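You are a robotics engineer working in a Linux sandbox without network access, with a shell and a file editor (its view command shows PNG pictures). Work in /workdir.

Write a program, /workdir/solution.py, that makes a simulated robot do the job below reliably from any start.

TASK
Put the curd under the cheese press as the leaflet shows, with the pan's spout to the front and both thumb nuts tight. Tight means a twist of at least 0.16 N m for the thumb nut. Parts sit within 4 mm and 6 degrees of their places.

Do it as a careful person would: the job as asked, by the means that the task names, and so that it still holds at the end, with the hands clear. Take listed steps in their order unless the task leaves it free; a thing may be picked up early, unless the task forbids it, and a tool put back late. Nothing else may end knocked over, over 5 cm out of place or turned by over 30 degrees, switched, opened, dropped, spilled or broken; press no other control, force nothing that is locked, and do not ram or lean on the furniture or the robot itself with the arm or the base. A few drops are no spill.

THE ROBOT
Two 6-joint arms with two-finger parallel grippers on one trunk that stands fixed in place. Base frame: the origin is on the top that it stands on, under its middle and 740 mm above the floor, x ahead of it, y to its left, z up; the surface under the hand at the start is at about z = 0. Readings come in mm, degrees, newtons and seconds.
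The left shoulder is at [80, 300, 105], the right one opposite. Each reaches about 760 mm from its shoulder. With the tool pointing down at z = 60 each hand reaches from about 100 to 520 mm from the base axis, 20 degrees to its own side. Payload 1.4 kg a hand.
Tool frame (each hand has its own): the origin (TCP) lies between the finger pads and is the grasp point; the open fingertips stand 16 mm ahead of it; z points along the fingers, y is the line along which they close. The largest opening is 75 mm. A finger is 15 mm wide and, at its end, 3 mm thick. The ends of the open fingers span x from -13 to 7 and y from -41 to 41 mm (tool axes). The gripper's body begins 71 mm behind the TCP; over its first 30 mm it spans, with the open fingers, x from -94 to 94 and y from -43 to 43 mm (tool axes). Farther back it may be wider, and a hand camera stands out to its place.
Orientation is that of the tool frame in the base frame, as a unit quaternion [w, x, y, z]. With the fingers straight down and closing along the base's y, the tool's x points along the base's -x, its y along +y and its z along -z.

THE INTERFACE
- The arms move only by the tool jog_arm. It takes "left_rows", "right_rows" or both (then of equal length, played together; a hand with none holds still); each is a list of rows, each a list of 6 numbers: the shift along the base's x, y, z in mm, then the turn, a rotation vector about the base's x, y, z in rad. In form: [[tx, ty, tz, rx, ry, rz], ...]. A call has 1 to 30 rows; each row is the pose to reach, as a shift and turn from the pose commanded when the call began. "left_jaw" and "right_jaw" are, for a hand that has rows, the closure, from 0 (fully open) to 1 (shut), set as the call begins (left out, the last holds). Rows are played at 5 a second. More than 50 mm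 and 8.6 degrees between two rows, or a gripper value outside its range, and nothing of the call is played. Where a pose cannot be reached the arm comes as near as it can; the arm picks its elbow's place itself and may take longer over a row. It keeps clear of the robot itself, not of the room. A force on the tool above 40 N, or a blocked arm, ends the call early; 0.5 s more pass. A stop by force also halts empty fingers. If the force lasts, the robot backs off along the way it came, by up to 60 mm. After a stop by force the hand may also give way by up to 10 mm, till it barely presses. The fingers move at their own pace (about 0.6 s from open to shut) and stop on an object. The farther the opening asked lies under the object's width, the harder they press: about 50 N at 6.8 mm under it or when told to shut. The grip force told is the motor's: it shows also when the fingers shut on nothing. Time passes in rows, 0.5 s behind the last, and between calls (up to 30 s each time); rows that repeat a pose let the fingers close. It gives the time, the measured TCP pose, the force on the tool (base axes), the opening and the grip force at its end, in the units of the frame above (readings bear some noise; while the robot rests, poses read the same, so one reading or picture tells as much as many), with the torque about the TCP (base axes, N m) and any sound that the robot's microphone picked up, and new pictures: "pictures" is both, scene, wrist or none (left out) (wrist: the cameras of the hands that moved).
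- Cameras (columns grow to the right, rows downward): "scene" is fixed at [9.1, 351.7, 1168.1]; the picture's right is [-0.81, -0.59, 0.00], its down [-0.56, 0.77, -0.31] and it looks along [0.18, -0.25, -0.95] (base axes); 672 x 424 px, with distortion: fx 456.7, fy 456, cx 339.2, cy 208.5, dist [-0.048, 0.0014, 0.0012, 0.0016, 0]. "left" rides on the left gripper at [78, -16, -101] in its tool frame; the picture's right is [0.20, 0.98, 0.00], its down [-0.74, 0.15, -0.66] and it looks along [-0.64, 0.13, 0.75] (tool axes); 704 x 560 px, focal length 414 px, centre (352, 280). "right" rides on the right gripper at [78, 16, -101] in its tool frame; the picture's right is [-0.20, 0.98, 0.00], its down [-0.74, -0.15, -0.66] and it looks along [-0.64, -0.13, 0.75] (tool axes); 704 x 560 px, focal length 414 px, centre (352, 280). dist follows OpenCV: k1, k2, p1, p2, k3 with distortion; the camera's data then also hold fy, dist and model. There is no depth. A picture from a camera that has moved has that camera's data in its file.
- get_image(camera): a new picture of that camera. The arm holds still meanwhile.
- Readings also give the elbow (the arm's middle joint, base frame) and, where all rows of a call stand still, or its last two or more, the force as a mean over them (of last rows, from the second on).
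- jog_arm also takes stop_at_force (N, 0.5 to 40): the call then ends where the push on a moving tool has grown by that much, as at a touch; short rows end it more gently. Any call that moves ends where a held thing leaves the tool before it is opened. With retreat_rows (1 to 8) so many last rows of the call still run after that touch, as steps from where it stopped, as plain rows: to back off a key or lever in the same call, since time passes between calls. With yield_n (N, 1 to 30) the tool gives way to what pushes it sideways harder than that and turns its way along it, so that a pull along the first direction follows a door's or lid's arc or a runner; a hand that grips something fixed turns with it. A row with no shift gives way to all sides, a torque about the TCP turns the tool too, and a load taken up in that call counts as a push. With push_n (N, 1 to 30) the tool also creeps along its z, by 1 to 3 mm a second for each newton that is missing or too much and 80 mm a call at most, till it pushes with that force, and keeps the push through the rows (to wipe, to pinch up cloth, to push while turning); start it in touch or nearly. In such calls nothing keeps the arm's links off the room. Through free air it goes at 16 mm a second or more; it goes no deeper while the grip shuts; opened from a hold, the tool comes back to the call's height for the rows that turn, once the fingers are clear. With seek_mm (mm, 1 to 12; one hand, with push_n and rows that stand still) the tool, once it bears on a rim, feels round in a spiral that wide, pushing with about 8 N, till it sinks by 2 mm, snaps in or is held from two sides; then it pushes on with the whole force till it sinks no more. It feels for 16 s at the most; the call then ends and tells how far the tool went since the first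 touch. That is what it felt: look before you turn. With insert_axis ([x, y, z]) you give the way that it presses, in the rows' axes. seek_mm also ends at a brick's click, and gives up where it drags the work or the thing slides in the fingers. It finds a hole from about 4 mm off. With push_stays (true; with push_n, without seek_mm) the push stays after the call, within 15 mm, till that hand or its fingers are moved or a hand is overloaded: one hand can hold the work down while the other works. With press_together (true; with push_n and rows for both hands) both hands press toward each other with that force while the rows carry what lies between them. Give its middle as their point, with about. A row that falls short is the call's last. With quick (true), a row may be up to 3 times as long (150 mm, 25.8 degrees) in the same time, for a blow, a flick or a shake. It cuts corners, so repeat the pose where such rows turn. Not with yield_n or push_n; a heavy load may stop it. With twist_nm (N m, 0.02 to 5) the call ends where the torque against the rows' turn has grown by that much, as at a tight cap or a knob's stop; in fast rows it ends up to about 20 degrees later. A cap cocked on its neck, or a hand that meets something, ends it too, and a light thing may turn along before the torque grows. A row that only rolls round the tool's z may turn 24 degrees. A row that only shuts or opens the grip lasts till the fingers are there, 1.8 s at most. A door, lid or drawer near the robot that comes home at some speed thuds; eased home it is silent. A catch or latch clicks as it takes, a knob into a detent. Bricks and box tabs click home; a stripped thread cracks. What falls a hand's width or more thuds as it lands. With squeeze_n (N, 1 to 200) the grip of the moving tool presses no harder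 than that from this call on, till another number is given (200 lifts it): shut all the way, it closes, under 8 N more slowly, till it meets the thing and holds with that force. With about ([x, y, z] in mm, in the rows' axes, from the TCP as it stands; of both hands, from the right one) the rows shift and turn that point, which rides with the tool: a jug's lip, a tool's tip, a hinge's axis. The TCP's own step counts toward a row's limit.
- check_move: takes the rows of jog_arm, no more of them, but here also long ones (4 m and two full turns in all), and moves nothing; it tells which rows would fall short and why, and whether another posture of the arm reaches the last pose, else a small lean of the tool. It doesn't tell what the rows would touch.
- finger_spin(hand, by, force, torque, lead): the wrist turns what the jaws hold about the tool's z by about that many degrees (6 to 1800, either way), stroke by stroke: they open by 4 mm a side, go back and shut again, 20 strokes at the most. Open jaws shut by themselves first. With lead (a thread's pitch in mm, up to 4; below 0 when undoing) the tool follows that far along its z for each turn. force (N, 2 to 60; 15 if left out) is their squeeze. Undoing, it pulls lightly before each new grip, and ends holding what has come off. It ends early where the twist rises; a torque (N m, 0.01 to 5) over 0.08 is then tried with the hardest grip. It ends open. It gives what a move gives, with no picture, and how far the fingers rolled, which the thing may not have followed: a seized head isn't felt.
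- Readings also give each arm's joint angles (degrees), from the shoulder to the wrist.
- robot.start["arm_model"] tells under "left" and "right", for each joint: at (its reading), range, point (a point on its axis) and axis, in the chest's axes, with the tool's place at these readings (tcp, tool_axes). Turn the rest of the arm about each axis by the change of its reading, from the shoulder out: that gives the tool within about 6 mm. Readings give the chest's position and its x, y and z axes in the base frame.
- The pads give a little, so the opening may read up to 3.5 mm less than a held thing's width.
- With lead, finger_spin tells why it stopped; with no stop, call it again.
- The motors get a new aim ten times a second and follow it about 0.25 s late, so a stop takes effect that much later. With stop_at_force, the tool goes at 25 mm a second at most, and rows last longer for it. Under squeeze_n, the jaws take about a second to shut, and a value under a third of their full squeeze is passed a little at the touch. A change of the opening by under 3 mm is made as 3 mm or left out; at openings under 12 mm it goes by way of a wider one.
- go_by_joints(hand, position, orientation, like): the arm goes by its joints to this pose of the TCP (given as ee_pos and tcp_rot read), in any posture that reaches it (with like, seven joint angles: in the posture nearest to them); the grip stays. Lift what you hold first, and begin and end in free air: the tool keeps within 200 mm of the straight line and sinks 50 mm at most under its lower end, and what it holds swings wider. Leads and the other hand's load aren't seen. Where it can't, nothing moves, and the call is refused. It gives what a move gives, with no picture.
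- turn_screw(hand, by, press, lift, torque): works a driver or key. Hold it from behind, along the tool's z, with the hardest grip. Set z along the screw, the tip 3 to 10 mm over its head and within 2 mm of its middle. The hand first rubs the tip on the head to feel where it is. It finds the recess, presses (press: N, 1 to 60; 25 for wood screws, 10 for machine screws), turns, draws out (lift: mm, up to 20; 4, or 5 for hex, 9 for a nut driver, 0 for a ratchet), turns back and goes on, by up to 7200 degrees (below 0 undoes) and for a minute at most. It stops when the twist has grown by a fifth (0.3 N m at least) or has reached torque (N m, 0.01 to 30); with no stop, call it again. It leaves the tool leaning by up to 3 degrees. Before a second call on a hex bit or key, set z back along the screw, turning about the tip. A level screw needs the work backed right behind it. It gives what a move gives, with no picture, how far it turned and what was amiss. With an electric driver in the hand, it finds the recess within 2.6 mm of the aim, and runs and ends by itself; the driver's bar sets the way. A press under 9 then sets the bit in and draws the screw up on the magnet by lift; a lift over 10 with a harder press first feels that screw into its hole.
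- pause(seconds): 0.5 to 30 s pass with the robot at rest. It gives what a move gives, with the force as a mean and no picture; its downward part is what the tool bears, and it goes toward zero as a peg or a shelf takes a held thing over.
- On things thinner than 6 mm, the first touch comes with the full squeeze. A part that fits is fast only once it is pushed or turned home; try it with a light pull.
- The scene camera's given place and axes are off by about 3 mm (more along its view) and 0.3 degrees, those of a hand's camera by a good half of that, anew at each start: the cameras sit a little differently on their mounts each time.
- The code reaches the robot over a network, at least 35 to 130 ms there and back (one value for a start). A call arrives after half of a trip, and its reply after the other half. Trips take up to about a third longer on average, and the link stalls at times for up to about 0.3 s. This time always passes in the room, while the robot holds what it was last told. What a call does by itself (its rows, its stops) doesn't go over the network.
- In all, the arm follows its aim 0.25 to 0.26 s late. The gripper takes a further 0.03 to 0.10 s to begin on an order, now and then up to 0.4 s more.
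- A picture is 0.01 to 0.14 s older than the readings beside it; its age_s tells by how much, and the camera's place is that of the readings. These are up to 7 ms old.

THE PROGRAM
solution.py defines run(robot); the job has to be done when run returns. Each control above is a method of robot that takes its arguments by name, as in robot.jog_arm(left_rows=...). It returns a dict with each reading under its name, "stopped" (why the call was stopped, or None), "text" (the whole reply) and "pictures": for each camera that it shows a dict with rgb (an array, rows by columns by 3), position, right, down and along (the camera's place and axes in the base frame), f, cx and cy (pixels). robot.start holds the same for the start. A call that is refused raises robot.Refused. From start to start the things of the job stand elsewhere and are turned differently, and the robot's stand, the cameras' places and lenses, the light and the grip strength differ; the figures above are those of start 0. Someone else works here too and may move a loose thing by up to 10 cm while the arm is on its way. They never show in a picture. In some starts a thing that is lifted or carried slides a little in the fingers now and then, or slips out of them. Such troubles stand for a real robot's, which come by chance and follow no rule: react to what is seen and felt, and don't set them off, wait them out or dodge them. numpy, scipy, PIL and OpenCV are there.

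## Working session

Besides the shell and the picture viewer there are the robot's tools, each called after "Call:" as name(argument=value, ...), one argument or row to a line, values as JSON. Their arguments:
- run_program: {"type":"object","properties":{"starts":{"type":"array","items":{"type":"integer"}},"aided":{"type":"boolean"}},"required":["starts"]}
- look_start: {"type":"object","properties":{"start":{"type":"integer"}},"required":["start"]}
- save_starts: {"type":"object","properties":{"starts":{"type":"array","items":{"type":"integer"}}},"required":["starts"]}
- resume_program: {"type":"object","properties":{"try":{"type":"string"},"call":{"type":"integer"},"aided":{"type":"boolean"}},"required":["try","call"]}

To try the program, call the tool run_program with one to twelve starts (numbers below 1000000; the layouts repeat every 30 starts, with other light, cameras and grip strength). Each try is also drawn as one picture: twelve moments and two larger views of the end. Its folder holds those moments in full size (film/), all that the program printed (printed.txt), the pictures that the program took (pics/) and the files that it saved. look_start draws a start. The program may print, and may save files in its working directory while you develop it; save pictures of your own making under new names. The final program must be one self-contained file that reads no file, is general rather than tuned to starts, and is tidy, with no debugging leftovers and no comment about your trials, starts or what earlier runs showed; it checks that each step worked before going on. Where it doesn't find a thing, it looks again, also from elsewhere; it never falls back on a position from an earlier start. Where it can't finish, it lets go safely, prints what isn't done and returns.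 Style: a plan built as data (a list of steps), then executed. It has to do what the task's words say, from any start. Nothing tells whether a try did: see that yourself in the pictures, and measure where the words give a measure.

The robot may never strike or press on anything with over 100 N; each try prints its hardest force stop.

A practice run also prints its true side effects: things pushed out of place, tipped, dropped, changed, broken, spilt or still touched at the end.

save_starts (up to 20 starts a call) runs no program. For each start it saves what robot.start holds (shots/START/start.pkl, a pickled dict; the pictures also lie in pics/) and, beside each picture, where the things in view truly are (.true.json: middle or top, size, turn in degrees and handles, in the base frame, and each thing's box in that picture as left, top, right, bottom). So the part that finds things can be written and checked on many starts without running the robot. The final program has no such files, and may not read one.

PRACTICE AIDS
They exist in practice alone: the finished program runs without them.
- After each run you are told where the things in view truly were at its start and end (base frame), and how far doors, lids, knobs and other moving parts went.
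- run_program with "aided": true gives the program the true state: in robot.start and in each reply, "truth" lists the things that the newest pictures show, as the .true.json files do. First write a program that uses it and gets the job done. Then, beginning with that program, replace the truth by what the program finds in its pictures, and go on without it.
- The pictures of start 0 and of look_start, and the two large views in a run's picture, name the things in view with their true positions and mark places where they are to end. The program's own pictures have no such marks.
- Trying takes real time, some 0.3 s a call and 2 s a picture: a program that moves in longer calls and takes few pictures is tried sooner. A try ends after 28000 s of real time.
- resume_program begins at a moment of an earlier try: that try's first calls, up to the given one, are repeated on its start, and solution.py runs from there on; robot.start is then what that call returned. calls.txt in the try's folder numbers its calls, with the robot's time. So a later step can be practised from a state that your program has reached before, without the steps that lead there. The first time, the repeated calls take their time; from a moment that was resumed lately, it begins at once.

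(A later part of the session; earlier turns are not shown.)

Call:
run_program(
  starts=[31,32,33,35],
)

```text
start 31: the program crashed; ended at 78 s after 36 calls; force stops 0; side effects: none; picture: runs/025_start31/film.png
truly, at the start (base frame, mm): whey pan middle [288.0, 235.0, 10.0], turned -159.0 degrees; curd mould middle [460.0, -66.0, 41.0], turned -126.0 degrees; wooden follower middle [375.0, -236.0, 32.0], turned 63.0 degrees; cross bar middle [525.0, 180.0, 10.0], turned -3.0 degrees; coil spring middle [476.0, -423.0, 15.0], turned 23.0 degrees; coil spring middle [144.0, -239.0, 15.0], turned 102.0 degrees; thumb nut middle [405.0, 332.0, 7.0], turned 85.0 degrees; leaflet middle [655.0, -145.0, 133.0], turned -88.0 degrees
truly, at the end (base frame, mm): whey pan middle [288.0, 235.0, 10.0], turned -159.0 degrees; curd mould middle [460.0, -66.0, 41.0], turned -126.0 degrees; wooden follower middle [375.0, -236.0, 32.0], turned 63.0 degrees; cross bar middle [525.0, 180.0, 10.0], turned -3.0 degrees; coil spring middle [476.0, -423.0, 15.0], turned 23.0 degrees; coil spring middle [144.0, -239.0, 15.0], turned 102.0 degrees; thumb nut middle [188.0, 388.0, 7.0], turned 61.0 degrees; thumb nut middle [405.0, 332.0, 7.0], turned 85.0 degrees
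STEP find the press and its parts 0 0 0
   found leaflet 0.73 0.86 [ 656.25 -147.09    1.16    0.04]
   found mould 0.71 0.93 [459.77 -67.49  -0.21   0.  ]
   found bar 0.86 0.97 [525.99 178.35  -0.16   1.52]
   found follower 0.9 0.86 [ 375.34 -237.21    0.55    0.  ]
   found pan 0.67 0.87 [292.74 221.46  -0.3   -1.21]
   found nut 0.87 0.88 [188.2  387.18  -0.37   0.  ]
   found nut 0.84 0.79 [405.61 330.65  -0.58   0.  ]
   found spring 0.65 0.86 [ 476.71 -425.     -0.13    0.  ]
   found spring 0.5 0.98 [ 144.32 -240.32   -0.1    -0.  ]
                                                                                                                                                                                                                                                                                                                                                                                                                                                                                                                                                                                                                                                                                                                                                                                                                                                                                                                                    
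Traceback (most recent call last):
  File "solution.py", line 1874, in run
    if not carry_out(w,step):
           ~~~~~~~~~^^^^^^^^
  File "solution.py", line 1805, in carry_out
    print("STEP", step.text, attempt, round(builder.robot.log[-1][2]["time"]), round(time.process_time()))  #dbg
                                            ~~~~~~~~~~~~~~~~~~~~~~~~^^^^^^^^
KeyError: 'time'

start 32: the program crashed; ended at 78 s after 36 calls; force stops 0; side effects: none; picture: runs/025_start32/film.png
truly, at the start (base frame, mm): whey pan middle [284.0, 178.0, 10.0], turned 3.0 degrees; curd mould middle [249.0, -252.0, 41.0], turned 0.0 degrees; wooden follower middle [459.0, -58.0, 32.0], turned -162.0 degrees; cross bar middle [373.0, 300.0, 10.0], turned 7.0 degrees; coil spring middle [341.0, -240.0, 15.0], turned 141.0 degrees; coil spring middle [368.0, -308.0, 15.0], turned -15.0 degrees; thumb nut middle [192.0, 365.0, 7.0], turned 111.0 degrees; thumb nut middle [255.0, 411.0, 7.0], turned 86.0 degrees; leaflet middle [632.0, -179.0, 133.0], turned -88.0 degrees
truly, at the end (base frame, mm): whey pan middle [284.0, 178.0, 10.0], turned 3.0 degrees; curd mould middle [249.0, -252.0, 41.0], turned 0.0 degrees; wooden follower middle [459.0, -58.0, 32.0], turned -162.0 degrees; cross bar middle [373.0, 300.0, 10.0], turned 7.0 degrees; coil spring middle [341.0, -240.0, 15.0], turned 141.0 degrees; coil spring middle [368.0, -308.0, 15.0], turned -15.0 degrees; thumb nut middle [192.0, 365.0, 7.0], turned 111.0 degrees; thumb nut middle [255.0, 411.0, 7.0], turned 86.0 degrees; leaflet middle [632.0, -179.0, 133.0], turned -88.0 degrees
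STEP find the press and its parts 0 0 0
   found leaflet 0.85 0.85 [ 634.61 -175.99    1.26    0.05]
   found mould 0.75 0.84 [ 251.84 -251.7    -0.94    0.  ]
   found bar 0.85 0.74 [372.9  302.29  -0.71  -1.44]
   found follower 0.87 0.79 [460.48 -55.87   0.55   0.  ]
   found pan 0.7 0.26 [281.33 187.97   0.16  -3.04]
   found nut 0.9 0.91 [254.59 412.38  -0.02   0.  ]
   found nut 0.89 0.91 [191.86 365.79  -0.04   0.  ]
   found spring 0.69 0.82 [ 372.28 -307.8    -0.1     0.  ]
   found spring 0.6 0.84 [ 344.14 -238.62   -0.02    0.  ]
                                                                                                                                                                                                                                                                                                                                                                                                                                                                                                                                                                                                                                                                                                                                                                                                                                                                                                                                    
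Traceback (most recent call last):
  File "solution.py", line 1874, in run
    if not carry_out(w,step):
           ~~~~~~~~~^^^^^^^^
  File "solution.py", line 1805, in carry_out
    print("STEP", step.text, attempt, round(builder.robot.log[-1][2]["time"]), round(time.process_time()))  #dbg
                                            ~~~~~~~~~~~~~~~~~~~~~~~~^^^^^^^^
KeyError: 'time'

start 33: the program crashed; ended at 78 s after 36 calls; force stops 0; side effects: none; picture: runs/025_start33/film.png
truly, at the start (base frame, mm): whey pan middle [253.0, 329.0, 10.0], turned -100.0 degrees; curd mould middle [239.0, -318.0, 41.0], turned -176.0 degrees; wooden follower middle [507.0, -274.0, 32.0], turned -11.0 degrees; cross bar middle [440.0, 175.0, 10.0], turned -69.0 degrees; coil spring middle [401.0, -5.0, 15.0], turned 36.0 degrees; coil spring middle [132.0, -31.0, 15.0], turned -33.0 degrees; thumb nut middle [155.0, 480.0, 7.0], turned 72.0 degrees; thumb nut middle [301.0, 443.0, 7.0], turned 149.0 degrees; leaflet middle [636.0, 117.0, 133.0], turned -82.0 degrees
truly, at the end (base frame, mm): whey pan middle [253.0, 329.0, 10.0], turned -100.0 degrees; curd mould middle [239.0, -318.0, 41.0], turned -176.0 degrees; wooden follower middle [507.0, -274.0, 32.0], turned -11.0 degrees; cross bar middle [440.0, 175.0, 10.0], turned -69.0 degrees; coil spring middle [401.0, -5.0, 15.0], turned 36.0 degrees; coil spring middle [132.0, -31.0, 15.0], turned -33.0 degrees; thumb nut middle [155.0, 480.0, 7.0], turned 72.0 degrees
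STEP find the press and its parts 0 0 0
   found leaflet 0.79 0.87 [639.31 115.75   0.91   0.13]
   found mould 0.76 0.74 [ 240.57 -316.8    -0.24    0.  ]
   found bar 0.87 0.92 [443.38 174.92  -1.08   0.36]
   found follower 0.88 0.71 [ 507.77 -274.17    0.9     0.  ]
   found pan 0.69 0.8 [268.98 328.    -1.7   -0.19]
   found nut 0.87 0.54 [304.52 446.08  -0.05   0.  ]
   found nut 0.74 0.8 [159.26 478.59  -0.04   0.  ]
   found spring 0.65 0.97 [134.   -29.67  -0.01  -0.  ]
   found spring 0.5 0.92 [403.04  -5.68  -0.04   0.  ]
                                                                                                                                                                                                                                                                                                                                                                                                                                                                                                                                                                                                                                                                                                                                                                                                                                                                                                                                    
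Traceback (most recent call last):
  File "solution.py", line 1874, in run
    if not carry_out(w,step):
           ~~~~~~~~~^^^^^^^^
  File "solution.py", line 1805, in carry_out
    print("STEP", step.text, attempt, round(builder.robot.log[-1][2]["time"]), round(time.process_time()))  #dbg
                                            ~~~~~~~~~~~~~~~~~~~~~~~~^^^^^^^^
KeyError: 'time'

start 35: the program crashed; ended at 77 s after 36 calls; force stops 0; side effects: none; picture: runs/025_start35/film.png
truly, at the start (base frame, mm): whey pan middle [247.0, 109.0, 10.0], turned 172.0 degrees; curd mould middle [314.0, -378.0, 41.0], turned 115.0 degrees; wooden follower middle [458.0, -354.0, 32.0], turned 98.0 degrees; cross bar middle [291.0, 376.0, 10.0], turned -164.0 degrees; coil spring middle [259.0, -269.0, 15.0], turned 35.0 degrees; thumb nut middle [381.0, 250.0, 7.0], turned 111.0 degrees; thumb nut middle [325.0, 237.0, 7.0], turned 73.0 degrees; leaflet middle [538.0, -59.0, 133.0], turned -91.0 degrees
truly, at the end (base frame, mm): whey pan middle [247.0, 109.0, 10.0], turned 172.0 degrees; curd mould middle [314.0, -378.0, 41.0], turned 115.0 degrees; wooden follower middle [458.0, -354.0, 32.0], turned 98.0 degrees; cross bar middle [291.0, 376.0, 10.0], turned -164.0 degrees; coil spring middle [259.0, -269.0, 15.0], turned 35.0 degrees; coil spring middle [203.0, -372.0, 15.0], turned -9.0 degrees; thumb nut middle [381.0, 250.0, 7.0], turned 111.0 degrees; thumb nut middle [325.0, 237.0, 7.0], turned 73.0 degrees; leaflet middle [538.0, -59.0, 133.0], turned -91.0 degrees
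STEP find the press and its parts 0 0 0
   found leaflet 0.79 0.86 [538.39 -59.65   2.13  -0.02]
   found mould 0.8 0.9 [ 315.   -379.98   -0.5     0.  ]
   found bar 0.78 0.91 [293.9  377.37  -2.    -1.28]
   found follower 0.91 0.77 [ 458.96 -355.59   -0.26    0.  ]
   found pan 0.71 0.78 [246.3   95.83  -0.32  -1.71]
   found nut 0.87 0.67 [327.25 237.04  -0.58   0.  ]
   found nut 0.85 0.61 [383.36 250.54  -0.59   0.  ]
   found spring 0.69 0.98 [ 203.86 -372.18   -0.03   -0.  ]
   found spring 0.51 0.87 [ 258.91 -268.64   -0.06   -0.  ]
                                                                                                                                                                                                                                                                                                                                                                                                                                                                                                                                                                                                                                                                                                                                                                                                                                                                                                                                    
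Traceback (most recent call last):
  File "solution.py", line 1874, in run
    if not carry_out(w,step):
           ~~~~~~~~~^^^^^^^^
  File "solution.py", line 1805, in carry_out
    print("STEP", step.text, attempt, round(builder.robot.log[-1][2]["time"]), round(time.process_time()))  #dbg
                                            ~~~~~~~~~~~~~~~~~~~~~~~~^^^^^^^^
KeyError: 'time'
```

```bash
cd /workdir/runs; for d in $(ls -d 0*|tail -4); do echo "== $d"; grep -E "^(STEP|Trouble|NOT|ALL|Trace|[A-Za-z]*Error)|LOST|relay|twists" $d/printed.txt; done
```

```text
== 025_start31
STEP find the press and its parts 0 0 0
Traceback (most recent call last):
KeyError: 'time'
== 025_start32
STEP find the press and its parts 0 0 0
Traceback (most recent call last):
KeyError: 'time'
== 025_start33
STEP find the press and its parts 0 0 0
Traceback (most recent call last):
KeyError: 'time'
== 025_start35
STEP find the press and its parts 0 0 0
Traceback (most recent call last):
KeyError: 'time'
```

```bash
cd /workdir/dev; ls; ls src; wc -l src/*; cat build.py; cat x_log.py; cat x_run.py
```

```text
Ms.pkl
Ms2.pkl
base.py
build.py
kin.py
lib.py
m0.png
m1.png
m2.png
m3.png
m4.png
mont.py
press.pkl
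press30.pkl
shape.py
sight.pkl
sight0.pkl
src
src_c3
survey.py
t1.py
t10.py
t11.py
t12.py
t13.py
t14.py
t15.py
t16.py
t17.py
t18.py
t19.py
t2.py
t20.py
t21.py
t22.py
t23.py
t24.py
t25.py
t26.py
t27.py
t28.py
t29.py
t3.py
t30.py
t31.py
t32.py
t33.py
t34.py
t35.py
t36.py
t37.py
t38.py
t39.py
t4.py
t40.py
t5.py
t6.py
t7.py
t8.py
t9.py
v.png
v2.png
vis0.py
vis1.py
x_exp.py
x_log.py
x_photo.py
x_run.py
x_survey.py
a_geom.py
b_parts.py
c_arm.py
d_vision.py
e_find.py
f_cell.py
g_watch.py
h_work.py
i_build.py
  236 src/a_geom.py
  119 src/b_parts.py
  170 src/c_arm.py
  234 src/d_vision.py
  174 src/e_find.py
  203 src/f_cell.py
  127 src/g_watch.py
  221 src/h_work.py
  336 src/i_build.py
 1820 total
"""build.py [extra files...] [checkpoint.pkl]: concatenate src + extras into solution.py"""
import glob,sys,os
ck=[a for a in sys.argv[1:] if a.endswith('.pkl')]; ex=[a for a in sys.argv[1:] if a.endswith('.py')]
parts=[open(f).read() for f in sorted(glob.glob('/workdir/dev/src/*.py'))+ex]
if ex: parts.append(f'\nRESUME={os.path.abspath(ck[0]) if ck else None!r}\n')
open('/workdir/solution.py','w').write(''.join(parts).rstrip()+'\n')

import pickle, time, os, sys
np.set_printoptions(precision=2,suppress=True,linewidth=200)
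U=np.array([1,1,1,DEG,DEG,DEG])
class Logged:
    def __init__(s,robot):
        s._r=robot; s.start=robot.start; s.Refused=robot.Refused; s.log=[('start',{},robot.start)]; s.n=0
    def __getattr__(s,name):
        def f(**k):
            o=getattr(s._r,name)(**k); s.n+=1
            s.log.append((name,k,{a:b for a,b in o.items() if a!='pictures'})); return o
        return f
    def save(s): pickle.dump(s.log,open('log.pkl','wb'))
def draw(v,things,z=2,col=(0,0,255),occ=None):
    im=cv2.resize(v.rgb[...,::-1],None,fx=z,fy=z,interpolation=cv2.INTER_CUBIC)
    for t in things:
        for u in v.edges_of(t,things if occ is None else occ)[1]:
            cv2.circle(im,tuple(np.round(((u+.5)*z-.5)*8).astype(int)),7,col,-1,cv2.LINE_AA,3)
    return im
class _P(pickle.Pickler):
    def persistent_id(s,o):
        if isinstance(o,Logged): return ('robot',)
        if isinstance(o,type) and globals().get(o.__name__) is o and o.__module__==__name__: return ('class',o.__name__)
        if o is AWAY: return ('away',)
        for k,v in SOLIDS.items():
            if o is v: return ('solids',k)
class _U(pickle.Unpickler):
    def persistent_load(s,i): return s.robot if i[0]=='robot' else AWAY if i[0]=='away' else globals()[i[1]] if i[0]=='class' else SOLIDS[i[1]]
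def dump(o,f):
    with open(f,'wb') as h: _P(h).dump(o)
def load(f,robot=None):
    u=_U(open(f,'rb')); u.robot=robot; return u.load()
def checkpoint(w,name):
    w.calls=w.robot.n; dump(w,f'ck{w.robot.n:04d}_{name}.pkl')
def debug(c,views,name=''):
    n=c.robot.n
    cv2.imwrite(f'dbg{n:04d}{name}.jpg',np.hstack([draw(v,c.things)[:880][::-1,::-1] for v in views]))
    slim=[]
    for v in views:
        u=View.__new__(View); u.__dict__={k:x for k,x in v.__dict__.items() if k not in('colours','level','busy')}; u.responses={}; slim.append(u)
    dump((c,slim),f'views{n:04d}{name}.pkl')
def begin(robot,cls):
    robot=Logged(robot)
    if RESUME:
        w=load(RESUME,robot); robot.n=w.calls
        return w
    return cls(robot)
def tell(arm,name,place): print("     ",name,untwist(inv(place)@arm.load.world)/U,arm.force)

def run(robot):
    w=begin(robot,Builder); first=int(RESUME.split('step')[-1][:-4]) if RESUME else 0
    try:
        for step in PLAN[first:]:
            if not carry_out(w,step):
                w.stand_down(); print('NOT DONE',step.text); return
        print('ALL DONE',round(w.robot.log[-1][2]['time']),w.robot.n,round(time.process_time()))
    finally:
        w.robot.save(); print(' '*900)
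```

```bash
cd /workdir/dev; cat src/a_geom.py src/b_parts.py src/c_arm.py
```

```text
"""Assemble the cheese press: pan, mould, follower, cross bar, two springs, two thumb nuts.

The parts are found in the scene picture and measured by fitting their outlines to the hand
cameras' pictures. The press is fixed, so it also serves to calibrate both arms.
Lengths are in mm and angles in radians; poses are 4 x 4 matrices.
"""
from collections import namedtuple
from functools import cache, cached_property

import cv2
import numpy as np
from numpy.linalg import inv, norm
from scipy.ndimage import map_coordinates
from scipy.optimize import least_squares
from scipy.sparse.csgraph import dijkstra
from scipy.spatial.transform import Rotation

DEG = np.pi / 180
RNG = np.random.default_rng(0)


class Trouble(Exception):
    """An action did not work out; the step it belongs to may be tried again."""


# ---------------------------------------------------------------- geometry

def unit(v):
    return v / np.maximum(norm(v, axis=-1, keepdims=True), 1e-9)


def wrap(angle):
    return (angle + np.pi) % (2 * np.pi) - np.pi


def turn(axis, angle):
    """Poses that turn about the x (0), y (1) or z (2) axis."""
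    T = np.tile(np.eye(4), np.shape(angle) + (1, 1))
    i, j = (axis + 1) % 3, (axis + 2) % 3
    T[..., i, i] = T[..., j, j] = np.cos(angle)
    T[..., j, i] = np.sin(angle)
    T[..., i, j] = -np.sin(angle)
    return T


def shift(x=0.0, y=0.0, z=0.0):
    p = np.stack(np.broadcast_arrays(x, y, z), -1)
    T = np.tile(np.eye(4), p.shape[:-1] + (1, 1))
    T[..., :3, 3] = p
    return T


def upright(state):
    """Poses of (x, y, z, yaw)."""
    x, y, z, yaw = np.moveaxis(np.asarray(state, float), -1, 0)
    return shift(x, y, z) @ turn(2, yaw)


def state_of(T):
    return np.r_[T[:3, 3], np.arctan2(T[1, 0] - T[0, 1], T[0, 0] + T[1, 1])]


def twist(x):
    """Poses of (shift, rotation vector)."""
    x = np.asarray(x, float)
    T = shift(*np.moveaxis(x[..., :3], -1, 0))
    R = Rotation.from_rotvec(x[..., 3:].reshape(-1, 3)).as_matrix()
    T[..., :3, :3] = R.reshape(x.shape[:-1] + (3, 3))
    return T


def untwist(T):
    r = Rotation.from_matrix(T[..., :3, :3].reshape(-1, 3, 3)).as_rotvec()
    return np.concatenate([T[..., :3, 3], r.reshape(T.shape[:-2] + (3,))], -1)


def carry_over(T):
    """The matrix that turns small motions of the frame T into those of the frame it is given in."""
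    return untwist(T @ twist(1e-5 * np.eye(6)) @ inv(T)).T / 1e-5


def step_between(A, B):
    """Shift and turn from pose A to pose B, in the base's axes."""
    step = untwist(B @ inv(A))
    step[..., :3] = B[..., :3, 3] - A[..., :3, 3]
    return step


def stepped(T, step):
    S = twist(step)
    out = S @ T
    out[..., :3, 3] = T[..., :3, 3] + S[..., :3, 3]
    return out


def moved(T, points):
    return points @ np.swapaxes(T[..., :3, :3], -1, -2) + T[..., None, :3, 3]


def lean_of(T):
    return np.arccos(np.clip(T[2, 2], -1, 1))


def spread(mm, degrees):
    """Covariance of a pose from its standard deviations."""
    return np.diag(np.r_[np.broadcast_to(mm, 3), np.broadcast_to(degrees, 3) * DEG] ** 2)


def spaced(length, step, least=1):
    n = max(least, int(length / step))
    return (np.arange(n) + 0.5) / n


def ball_hits(balls, eye, points):
    """Which of the points lie behind one of the balls (x, y, z, radius)."""
    rays = points - eye
    length = norm(rays, axis=1)[:, None]
    centres = balls[:, :3] - eye
    along = rays @ centres.T / length
    miss = (centres ** 2).sum(1) - along ** 2
    return ((miss < balls[:, 3] ** 2) & (along > -balls[:, 3]) & (along < length)).any(1)


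class Box:
    """A block with rounded edges; `axes` names the edge directions that show in pictures."""

    def __init__(self, x, y, z, bevel=0.0, frame=np.eye(4), axes=(0, 1, 2)):
        span = np.sort(np.array([x, y, z], float), axis=1)
        self.frame = frame @ shift(*span.mean(1))
        self.back = inv(self.frame)
        self.half = (span[:, 1] - span[:, 0]) / 2
        self.bevel, self.axes = bevel, axes

    def outline(self, eye, step):
        eye, I = moved(self.back, eye[None])[0], np.eye(3)
        for a in self.axes:
            b, c = (a + 1) % 3, (a + 2) % 3
            along = (2 * spaced(2 * self.half[a], step) - 1)[:, None] * I[a] * self.half[a]
            for u, v in ((I[b], I[c]), (I[b], -I[c]), (-I[b], I[c]), (-I[b], -I[c])):
                facing = int(eye @ u > self.half[b]) + int(eye @ v > self.half[c])
                if not facing:
                    continue
                core = (u + v) * (self.half - self.bevel)
                out = unit(u + v)
                if facing == 1:
                    side = unit(np.cross(I[a], eye - core))
                    out = side * np.sign(side @ out)
                points = moved(self.frame, along + core + out * self.bevel)
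                yield points, np.tile(self.frame[:3, a], (len(points), 1))

    def hides(self, eye, points, end):
        start = moved(self.back, eye[None])
        rays = moved(self.back, points) - start + 1e-9
        half = self.half - 0.35 - 0.6 * self.bevel
        a, b = (-half - start) / rays, (half - start) / rays
        return np.minimum(a, b).max(1).clip(0) < np.minimum(np.maximum(a, b).min(1), end)

    def distance(self, points):
        d = abs(moved(self.back, points)) - self.half
        return norm(d.clip(0), axis=-1) + d.max(-1).clip(None, 0)

    def fill(self, step):
        axes = [np.linspace(-h, h, int(2 * h / step) + 2) for h in self.half]
        return moved(self.frame, np.stack(np.meshgrid(*axes), -1).reshape(-1, 3))


class Cylinder:
    """An upright cylinder or tube; of no height, it is a ring drawn on a face."""

    def __init__(self, radius, z, at=(0, 0), bore=0.0, bevel=0.0, rims=(0, 1), sides=True, creases=True):
        self.radius, self.z, self.bore, self.bevel, self.creases = radius, z, bore, bevel, creases
        self.centre = np.array([*at, 0.0])
        self.flat = z[0] == z[1]
        self.rims, self.sides = ((1,), False) if self.flat else (rims, sides)

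    def outline(self, eye, step):
        eye, up = eye - self.centre, np.array([0, 0, 1.0])
        a = 2 * np.pi * spaced(2 * np.pi * self.radius, step, 12)
        radial = np.c_[np.cos(a), np.sin(a), 0 * a]
        tangent = np.cross(up, radial)
        for rim in self.rims:
            face = up * (2 * rim - 1)
            core = radial * (self.radius - self.bevel) + up * self.z[rim] - face * self.bevel
            wall, lid = ((eye - core) * radial).sum(1) > 0, (eye - core) @ face > 0
            out, side = unit(radial + face), unit(np.cross(tangent, eye - core))
            side *= np.sign((side * out).sum(1))[:, None]
            points = core + np.where((wall != lid)[:, None], side, out) * self.bevel
            shown = lid if self.flat else wall | lid if self.creases else wall != lid
            yield points[shown] + self.centre, tangent[shown]
            if self.bore and self.creases and lid.all():
                yield radial * self.bore + up * self.z[rim] + self.centre, tangent
        away = np.hypot(eye[0], eye[1])
        if self.sides and away > 1.5 * self.radius:
            height = self.z[1] - self.z[0]
            z = (self.z[0] + height * spaced(height, step))[:, None] * up
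            for sign in (-1, 1):
                a = np.arctan2(eye[1], eye[0]) + sign * np.arccos(self.radius / away)
                foot = self.centre + self.radius * np.array([np.cos(a), np.sin(a), 0])
                yield foot + z, np.tile(up, (len(z), 1))

    def hides(self, eye, points, end):
        if self.flat:
            return np.zeros(len(points), bool)
        start, rays = eye - self.centre, points - eye + 1e-9
        a, b = (rays[:, :2] ** 2).sum(1), rays[:, :2] @ start[:2]

        def crossing(radius):
            root = np.sqrt((b * b - a * (start[:2] @ start[:2] - radius ** 2)).clip(0))
            return (-b - root) / a, (-b + root) / a

        skin = 0.35 + 0.6 * self.bevel
        ends = (np.array([[self.z[0] + skin], [self.z[1] - skin]]) - start[2]) / rays[:, 2]
        enter, leave = crossing(self.radius - skin)
        enter = np.maximum(ends.min(0), enter).clip(0)
        leave = np.minimum(np.minimum(ends.max(0), leave), end)
        hit = enter < leave
        if self.bore:
            first, last = crossing(self.bore + 0.35)
            hit &= (enter < first) | (last < leave)
        return hit

    def distance(self, points):
        p = points - self.centre
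        r = np.hypot(p[..., 0], p[..., 1])
        side = np.maximum(r - self.radius, self.bore - r) if self.bore else r - self.radius
        lid = np.maximum(self.z[0] - p[..., 2], p[..., 2] - self.z[1])
        return np.hypot(side.clip(0), lid.clip(0)) + np.maximum(side, lid).clip(None, 0)

    def fill(self, step):
        a = 2 * np.pi * spaced(2 * np.pi * self.radius, step, 8)
        ring = np.c_[np.cos(a), np.sin(a), 0 * a] * self.radius
        levels = np.linspace(*self.z, int((self.z[1] - self.z[0]) / (2 * step)) + 2)
        foot = np.vstack([ring[::2] / 2, [0, 0, 0]]) + [0, 0, self.z[0]]
        return np.vstack([foot] + [ring + [0, 0, z] for z in levels]) + self.centre


# ---------------------------------------------------------------- the things
# Each has its origin under its middle. Assembled, all share the press's axes: the rods stand
# on the y axis and the front is toward -x.

ROD_Y, ROD_TOP, THREAD_FOOT = 95.0, 197.6, 169.6
DECK, BRACKETS, PAN_FLOOR, LUGS = 22.0, 6.0, 4.0, 6.0
CURD_TOP, MOULD_RIM, BOSS_TOP = 55.0, 82.0, 49.0
BAR_HEIGHT, SPRING_HEIGHT, NUT_HEIGHT = 20.0, 30.0, 14.0
SIGNS = (1, -1)


def press_solids():
    solids = [Box((-72, 72), (-125, 125), (0, DECK), 3.5)]
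    for s in SIGNS:
        at = (0, s * ROD_Y)
        solids += [Cylinder(7, (DECK, DECK + 5), at, rims=(), sides=False),
                   Cylinder(3.95, (DECK + 6, THREAD_FOOT), at, rims=(1,)),
                   Cylinder(3.65, (THREAD_FOOT, ROD_TOP - 2), at, rims=()),
                   Cylinder(3.1, (ROD_TOP - 2, ROD_TOP), at, bevel=0.3, rims=(1,))]
        for t in SIGNS:
            z = (DECK, DECK + BRACKETS)
            solids += [Cylinder(4.5, (DECK + 0.1,) * 2, (t * 56, s * 110)),
                       Box((t * 59, t * 67), (s * 47, s * 65), z, 0.7, axes=(0, 1)),
                       Box((t * 41, t * 67), (s * 65, s * 73), z, 0.7, axes=(0, 1))]
    return solids


def pan_solids():
    solids = [Box((-58, 58), (-64, 64), (0, PAN_FLOOR), axes=()),
              Box((-84, -58), (-12.8, 12.8), (0, PAN_FLOOR), 0.4, axes=(1,)),
              Box((55, 58), (-64, 64), (0, 19.8), 0.4, axes=(1, 2))]
    for s in SIGNS:
        solids += [Box((-58, 58), (s * 61, s * 64), (0, 19.8), 0.4, axes=(0,)),
                   Box((-58, -55), (s * 10.2, s * 64), (0, 19.8), 0.4, axes=(1, 2)),
                   Box((-84, -58), (s * 10.2, s * 12.8), (0, 11.3), 0.4, axes=(0,))]
    for k in range(6):
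        lug = turn(2, (30 + 60 * k) * DEG)
        solids.append(Box((46.3, 49.4), (-7.6, 7.6), (PAN_FLOOR, PAN_FLOOR + LUGS), 0.4, lug, (0, 1)))
    return solids


def leaflet_solids():
    board = shift(-96, 0, 0) @ turn(1, 28 * DEG)
    return [Box((0, 3), (-210, 210), (0, 300), frame=board),
            Box((-90, 96), (-200, 200), (0, 4), axes=())]


SOLIDS = {
    "press": press_solids(),
    "leaflet": leaflet_solids(),
    "pan": pan_solids(),
    "mould": [Cylinder(45.1, (0, MOULD_RIM), bore=42), Cylinder(41.9, (2, CURD_TOP), rims=(1,), sides=False)],
    "follower": [Cylinder(41, (0, 12.2)), Cylinder(21, (12.2, BOSS_TOP)), Cylinder(5, (BOSS_TOP, 60), rims=())],
    "bar": [Box((-15, 15), (-115, 115), (0, BAR_HEIGHT))]
           + [Cylinder(r, (BAR_HEIGHT,) * 2, (0, y)) for r, y in ((4.6, ROD_Y), (5.6, 0), (4.6, -ROD_Y))],
    "spring": [Cylinder(8.0, (0, SPRING_HEIGHT), bore=5.5, bevel=1.5, creases=False)],
    "nut": [Cylinder(14.9, (5, NUT_HEIGHT), bore=4.2, bevel=0.5), Cylinder(8.7, (0, 5), rims=(0,))],
}
ROUND = ("mould", "follower", "spring", "nut")
AWAY = shift(z=-1000)
FIELD_STEP, FIELD_MARGIN = 5.0, 60.0


@cache
def body_of(kind):
    """A hundred points spread over a kind of thing."""
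    points = np.vstack([solid.fill(8) for solid in SOLIDS[kind]])
    chosen, gaps = [], norm(points, axis=1) + 1000
    for _ in range(100):
        chosen.append(points[gaps.argmax()])
        gaps = np.minimum(gaps, norm(points - chosen[-1], axis=1))
    return np.array(chosen)


@cache
def field_of(kind):
    """Distances to a kind of thing on a grid around it, and the grid's corners."""
    low, high = body_of(kind).min(0) - FIELD_MARGIN, body_of(kind).max(0) + FIELD_MARGIN
    axes = [np.arange(a, b + FIELD_STEP, FIELD_STEP) for a, b in zip(low, high)]
    grid = np.stack(np.meshgrid(*axes, indexing="ij"), -1)
    return np.min([solid.distance(grid) for solid in SOLIDS[kind]], axis=0), low, high


class Thing:
    """A thing and where it is: in the base frame or, while `holder` has it, in that tool's.

    Once it is mounted on the press, `place` tells where.
    """

    def __init__(self, kind, pose):
        self.kind, self.pose, self.solids = kind, pose, SOLIDS[kind]
        self.holder = self.place = None
        self.body = body_of(kind)
        self.size = norm(self.body, axis=1).max()

    @property
    def world(self):
        return self.holder.tool @ self.pose if self.holder else self.pose

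    def outline(self, eye, step):
        """Points and directions of the edges that face an eye, all in the thing's own frame."""
        pieces = [piece for s in self.solids for piece in s.outline(eye, step)]
        points, tangents = (np.vstack(column) for column in zip(*pieces))
        shown = ~self.hides(eye, points)
        return points[shown], tangents[shown]

    def hides(self, eye, points):
        end = 1 - 1 / norm(points - eye, axis=1)
        return np.any([s.hides(eye, points, end) for s in self.solids], axis=0)

    def distance(self, points):
        field, low, high = field_of(self.kind)
        local = moved(inv(self.world), points.reshape(-1, 3))
        inside = local.clip(low, high)
        beyond = norm(local - inside, axis=1)
        d, near = np.full(len(local), FIELD_MARGIN), beyond < FIELD_MARGIN
        d[near] = map_coordinates(field, (inside[near] - low).T / FIELD_STEP, order=1, mode="nearest")
        return np.where(beyond > 0, np.hypot(d, beyond), d).reshape(points.shape[:-1])

# ---------------------------------------------------------------- the arms

SIDES = {"left": 1, "right": -1}
UPPER_ARM, FOREARM, FOREARM_BEND, WRIST = 264.0, 252.2, 13.77 * DEG, 74.0
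WRIST_TO_TCP = shift(44, 0, 166.3)
JOINT_RANGE = np.array([[-148, 173], [-88, 118], [2, 175], [-88, 88], [2, 178], [-118, 118]]) * DEG
JOINT_REACH = np.array([400, 400, 350, 240, 170, 110])
JOINT_STIFFNESS = np.array([80, 80, 80, 20, 10, 10]) * 1000.0
MAX_OPENING = 75.0
LEFT_CAMERA = np.array([[0.2030, -0.7388, -0.6426, 77.7], [0.9792, 0.1529, 0.1334, -16.1],
                        [-0.0003, -0.6564, 0.7544, -101.25], [0, 0, 0, 1]])
# A finger as rows of balls: height along the tool's z, thickness, places along its x.
FINGER_BALLS = [(14, 3.5, (-5, 0, 6)), (8, 5, (-10, -2, 6)), (0, 7, (-16, -5, 5)), (-10, 9, (-24, -10, 4)),
                (-22, 13, (-34, -16, 3)), (-36, 18, (-46, -22, 2)), (-56, 25, (-82, -54, -27, 0))]
TIP_BALLS = 24
HAND_BALLS = np.array([(x, y, -72, 16) for x in (-80, -54, -27, 0) for y in (-28, 0, 28)]
                      + [(-44, 0, z, 33) for z in (-105, -135, -165)]
                      + [(10, -3, -112, 9), (28, -6, -111, 9), (46, -10, -110, 9), (64, -13, -109, 9),
                         (87, -17, -108, 21)], float)
FIXTURE_BALLS = np.array([(-3, 0, 15, 55)] + [(-3 - 0.4 * z, 0, z, 38) for z in range(60, 700, 40)]
                         + [(60, s * 300, z, 52) for s in SIGNS for z in (25, 70, 110)]
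                         + [(x, s * y, -12, 31) for s in SIGNS for x in (38, 82) for y in range(215, 400, 34)], float)
# What an arm's readings leave out: joint offsets (6), sag per N m (4), the camera's seat on its
# mount (6) and the shift and tilt of the arm's foot (5).
ERROR_MEAN = np.r_[np.array([0, 0.25, 0, 0, 0, 0, 0.05, 0.11, 0.2, 0.6]) * DEG, np.zeros(9), 0.2 * DEG, -DEG]
ERROR_SPREAD = np.r_[np.array([0.6, 0.5, 0.7, 2.6, 1.8, 3, 0.03, 0.06, 0.12, 0.25]) * DEG,
                     np.full(3, 1.3), np.full(3, 0.2 * DEG), 15, 8, 5, 0.35 * DEG, 0.35 * DEG]
WORKING_POSTURE = np.array([15, 26, 75, 79, 90, 0]) * DEG


def tool_pointing(yaw, tilt):
    """Fingers down, then tilted away from the camera, toward the direction `yaw`."""
    return turn(2, yaw) @ turn(1, np.pi - tilt)


def hand_balls(side, opening):
    fingers = [(x, s * (opening + thick) / 2, z, thick / 2)
               for z, thick, row in FINGER_BALLS for x in row for s in SIGNS]
    return np.vstack([fingers, HAND_BALLS * [1, side, 1, 1]])


class Arm:
    """One arm's kinematics, its calibration and its last readings."""

    def __init__(self, hand):
        self.hand, self.side = hand, SIDES[hand]
        self.root = shift(60, 300 * self.side, 105)
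        self.mount = np.diag([1, self.side, 1, 1]) @ LEFT_CAMERA @ np.diag([self.side, 1, 1, 1])
        self.error = ERROR_MEAN.copy()
        self.fix, self.trim = np.eye(4), np.zeros(6)
        self.load, self.bearing, self.held_at = None, 0.0, 0.0
        self.way_out, self.spread_to = None, MAX_OPENING
        self.aim = self.reading = self.q = self.opening = self.force = self.torque = None

    def read(self, reply):
        w, *xyz = reply[self.hand + "_tcp_rot"]
        self.reading = twist(np.r_[reply[self.hand + "_ee_pos"], Rotation.from_quat([*xyz, w]).as_rotvec()])
        self.q = self.solve(self.reading)
        if np.isnan(self.q).any():
            self.q = np.delete(reply[self.hand + "_joint angles"], 2) * DEG
        self.opening = reply[self.hand + "_opening"]
        self.force = np.array(reply[self.hand + "_ft_force"])
        self.torque = np.array(reply[self.hand + "_wrist_torque"])

    def take(self, thing, weight):
        thing.holder, thing.pose = self, inv(self.tool) @ thing.pose
        self.load, self.bearing, self.held_at = thing, weight, self.opening

    def drop(self):
        thing, self.load = self.load, None
        thing.pose, thing.holder = thing.world, None
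        return thing

    def chain(self, q):
        """Frames of the shoulder, elbow, forearm's end, wrist and tool."""
        q = np.moveaxis(np.asarray(q), -1, 0)
        shoulder = self.root @ turn(2, -self.side * q[0]) @ shift(20) @ turn(1, q[1])
        elbow = shoulder @ shift(z=UPPER_ARM) @ turn(1, q[2] - FOREARM_BEND)
        end = elbow @ shift(z=FOREARM) @ turn(1, q[3] + FOREARM_BEND)
        wrist = end @ shift(z=WRIST)
        tool = wrist @ turn(0, -self.side * (q[4] - np.pi / 2)) @ turn(2, -self.side * q[5]) @ WRIST_TO_TCP
        return shoulder, elbow, end, wrist, tool

    def solve(self, T):
        """Joint angles of tool poses; NaN where out of reach."""
        w = (inv(self.root) @ T @ inv(WRIST_TO_TCP))[..., :3, 3]
        swing = np.arctan2(w[..., 1], w[..., 0])
        M = turn(2, -swing) @ T
        pitch = np.arctan2(M[..., 0, 2], M[..., 2, 2]) % (2 * np.pi)
        r = np.hypot(w[..., 0], w[..., 1]) - 20 - WRIST * np.sin(pitch)
        z = w[..., 2] - WRIST * np.cos(pitch)
        cosine = (r * r + z * z - UPPER_ARM ** 2 - FOREARM ** 2) / (2 * UPPER_ARM * FOREARM)
        bend = np.arccos(np.where(abs(cosine) < 0.995, cosine, np.nan))
        lift = np.arctan2(r, z) - np.arctan2(FOREARM * np.sin(bend), UPPER_ARM + FOREARM * np.cos(bend))
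        return np.stack([-self.side * swing, lift, bend + FOREARM_BEND, pitch - lift - bend - FOREARM_BEND,
                         np.pi / 2 + self.side * np.arcsin(M[..., 1, 2].clip(-1, 1)),
                         -self.side * np.arctan2(M[..., 1, 0], M[..., 1, 1])], -1)

    def slack(self, q, error):
        """True joint angles less the read ones."""
        frames = self.chain(q)
        joints = [f[..., :3, 3] for f in frames[:4]]
        hand = (frames[4] @ shift(-34, 0, -96))[..., :3, 3]
        weights = [((joints[0] + joints[1]) / 2, 14), ((joints[1] + joints[2]) / 2, 10), (joints[3], 6), (hand, 8)]
        axes = [frames[0][..., :3, 1]] * 3 + [-self.side * frames[3][..., :3, 0]]
        slack = np.zeros(np.shape(q)) + error[:6]
        for j, axis in enumerate(axes):
            lever = sum((p - joints[j]) * newtons / 1000 for p, newtons in weights[j:])
            slack[..., j + 1] += error[6 + j] * (lever[..., 0] * axis[..., 1] - lever[..., 1] * axis[..., 0])
        return slack

    def foot(self, error):
        return self.root @ twist(np.r_[error[16:19], self.side * error[19], error[20], 0]) @ inv(self.root)

    def model(self, q, error):
        return self.foot(error) @ self.chain(q + self.slack(q, error))[4]

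    def lens(self, error):
        return self.mount @ twist(error[10:16])

    def tool_at(self, q):
        return self.model(q, self.error) @ self.fix

    def joints_for(self, T):
        """The readings at which the tool truly has these poses."""
        q = self.solve(inv(self.foot(self.error)) @ T @ inv(self.fix))
        return q - self.slack(q - self.error[:6], self.error)

    @property
    def tool(self):
        return self.tool_at(self.q)

    def command(self, q):
        """The aim that brings the soft joints to these readings while they bear the load."""
        if self.load:
            probes = q[..., None, :] + 1e-5 * np.vstack([np.zeros(6), np.eye(6)])
            heights = (self.chain(probes)[4] @ self.load.pose)[..., 2, 3]
            q = q + self.bearing * (heights[..., 1:] - heights[..., :1]) / 1e-5 / JOINT_STIFFNESS
        return self.chain(q + self.trim)[4]

    @staticmethod
    def room(q):
        """How far the joints are from their ends."""
        return np.nan_to_num(np.minimum(q - JOINT_RANGE[:, 0], JOINT_RANGE[:, 1] - q).min(-1), nan=-1.0)

    def balls(self, q, opening):
        """Balls (x, y, z, radius) that cover the hand, the forearm and the upper arm."""
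        shoulder, elbow, end, wrist, tool = self.chain(q + self.slack(q, self.error))
        covers = [(tool @ self.fix, hand_balls(self.side, opening)),
                  (wrist, [(-62, 0, 0, 40), (0, 0, -WRIST, 44)]),
                  (elbow, [(-58 + 0.23 * z, 0, z, 38) for z in (20, 65, 110, 155, 200)] + [(0, 0, 0, 48)]),
                  (shoulder, [(0, 0, z, 38) for z in (50, 95, 140, 185, 225)])]
        groups = []
        for frame, local in covers:
            local = np.array(local, float)
            centres = moved(self.foot(self.error) @ frame, local[:, :3])
            groups.append(np.concatenate([centres, np.broadcast_to(local[:, 3:], centres[..., :1].shape)], -1))
        return groups

    def cover(self):
        return np.vstack(self.balls(self.q, self.opening))


def ball_gap(a, b):
    """The least gap between two sets of balls."""
    b = np.swapaxes(b, -1, -2)
    squares = (a[..., :3] ** 2).sum(-1, keepdims=True) + (b[..., :3, :] ** 2).sum(-2, keepdims=True)
    return (np.sqrt(abs(squares - 2 * a[..., :3] @ b[..., :3, :])) - a[..., 3:] - b[..., 3:, :]).min((-1, -2))
```

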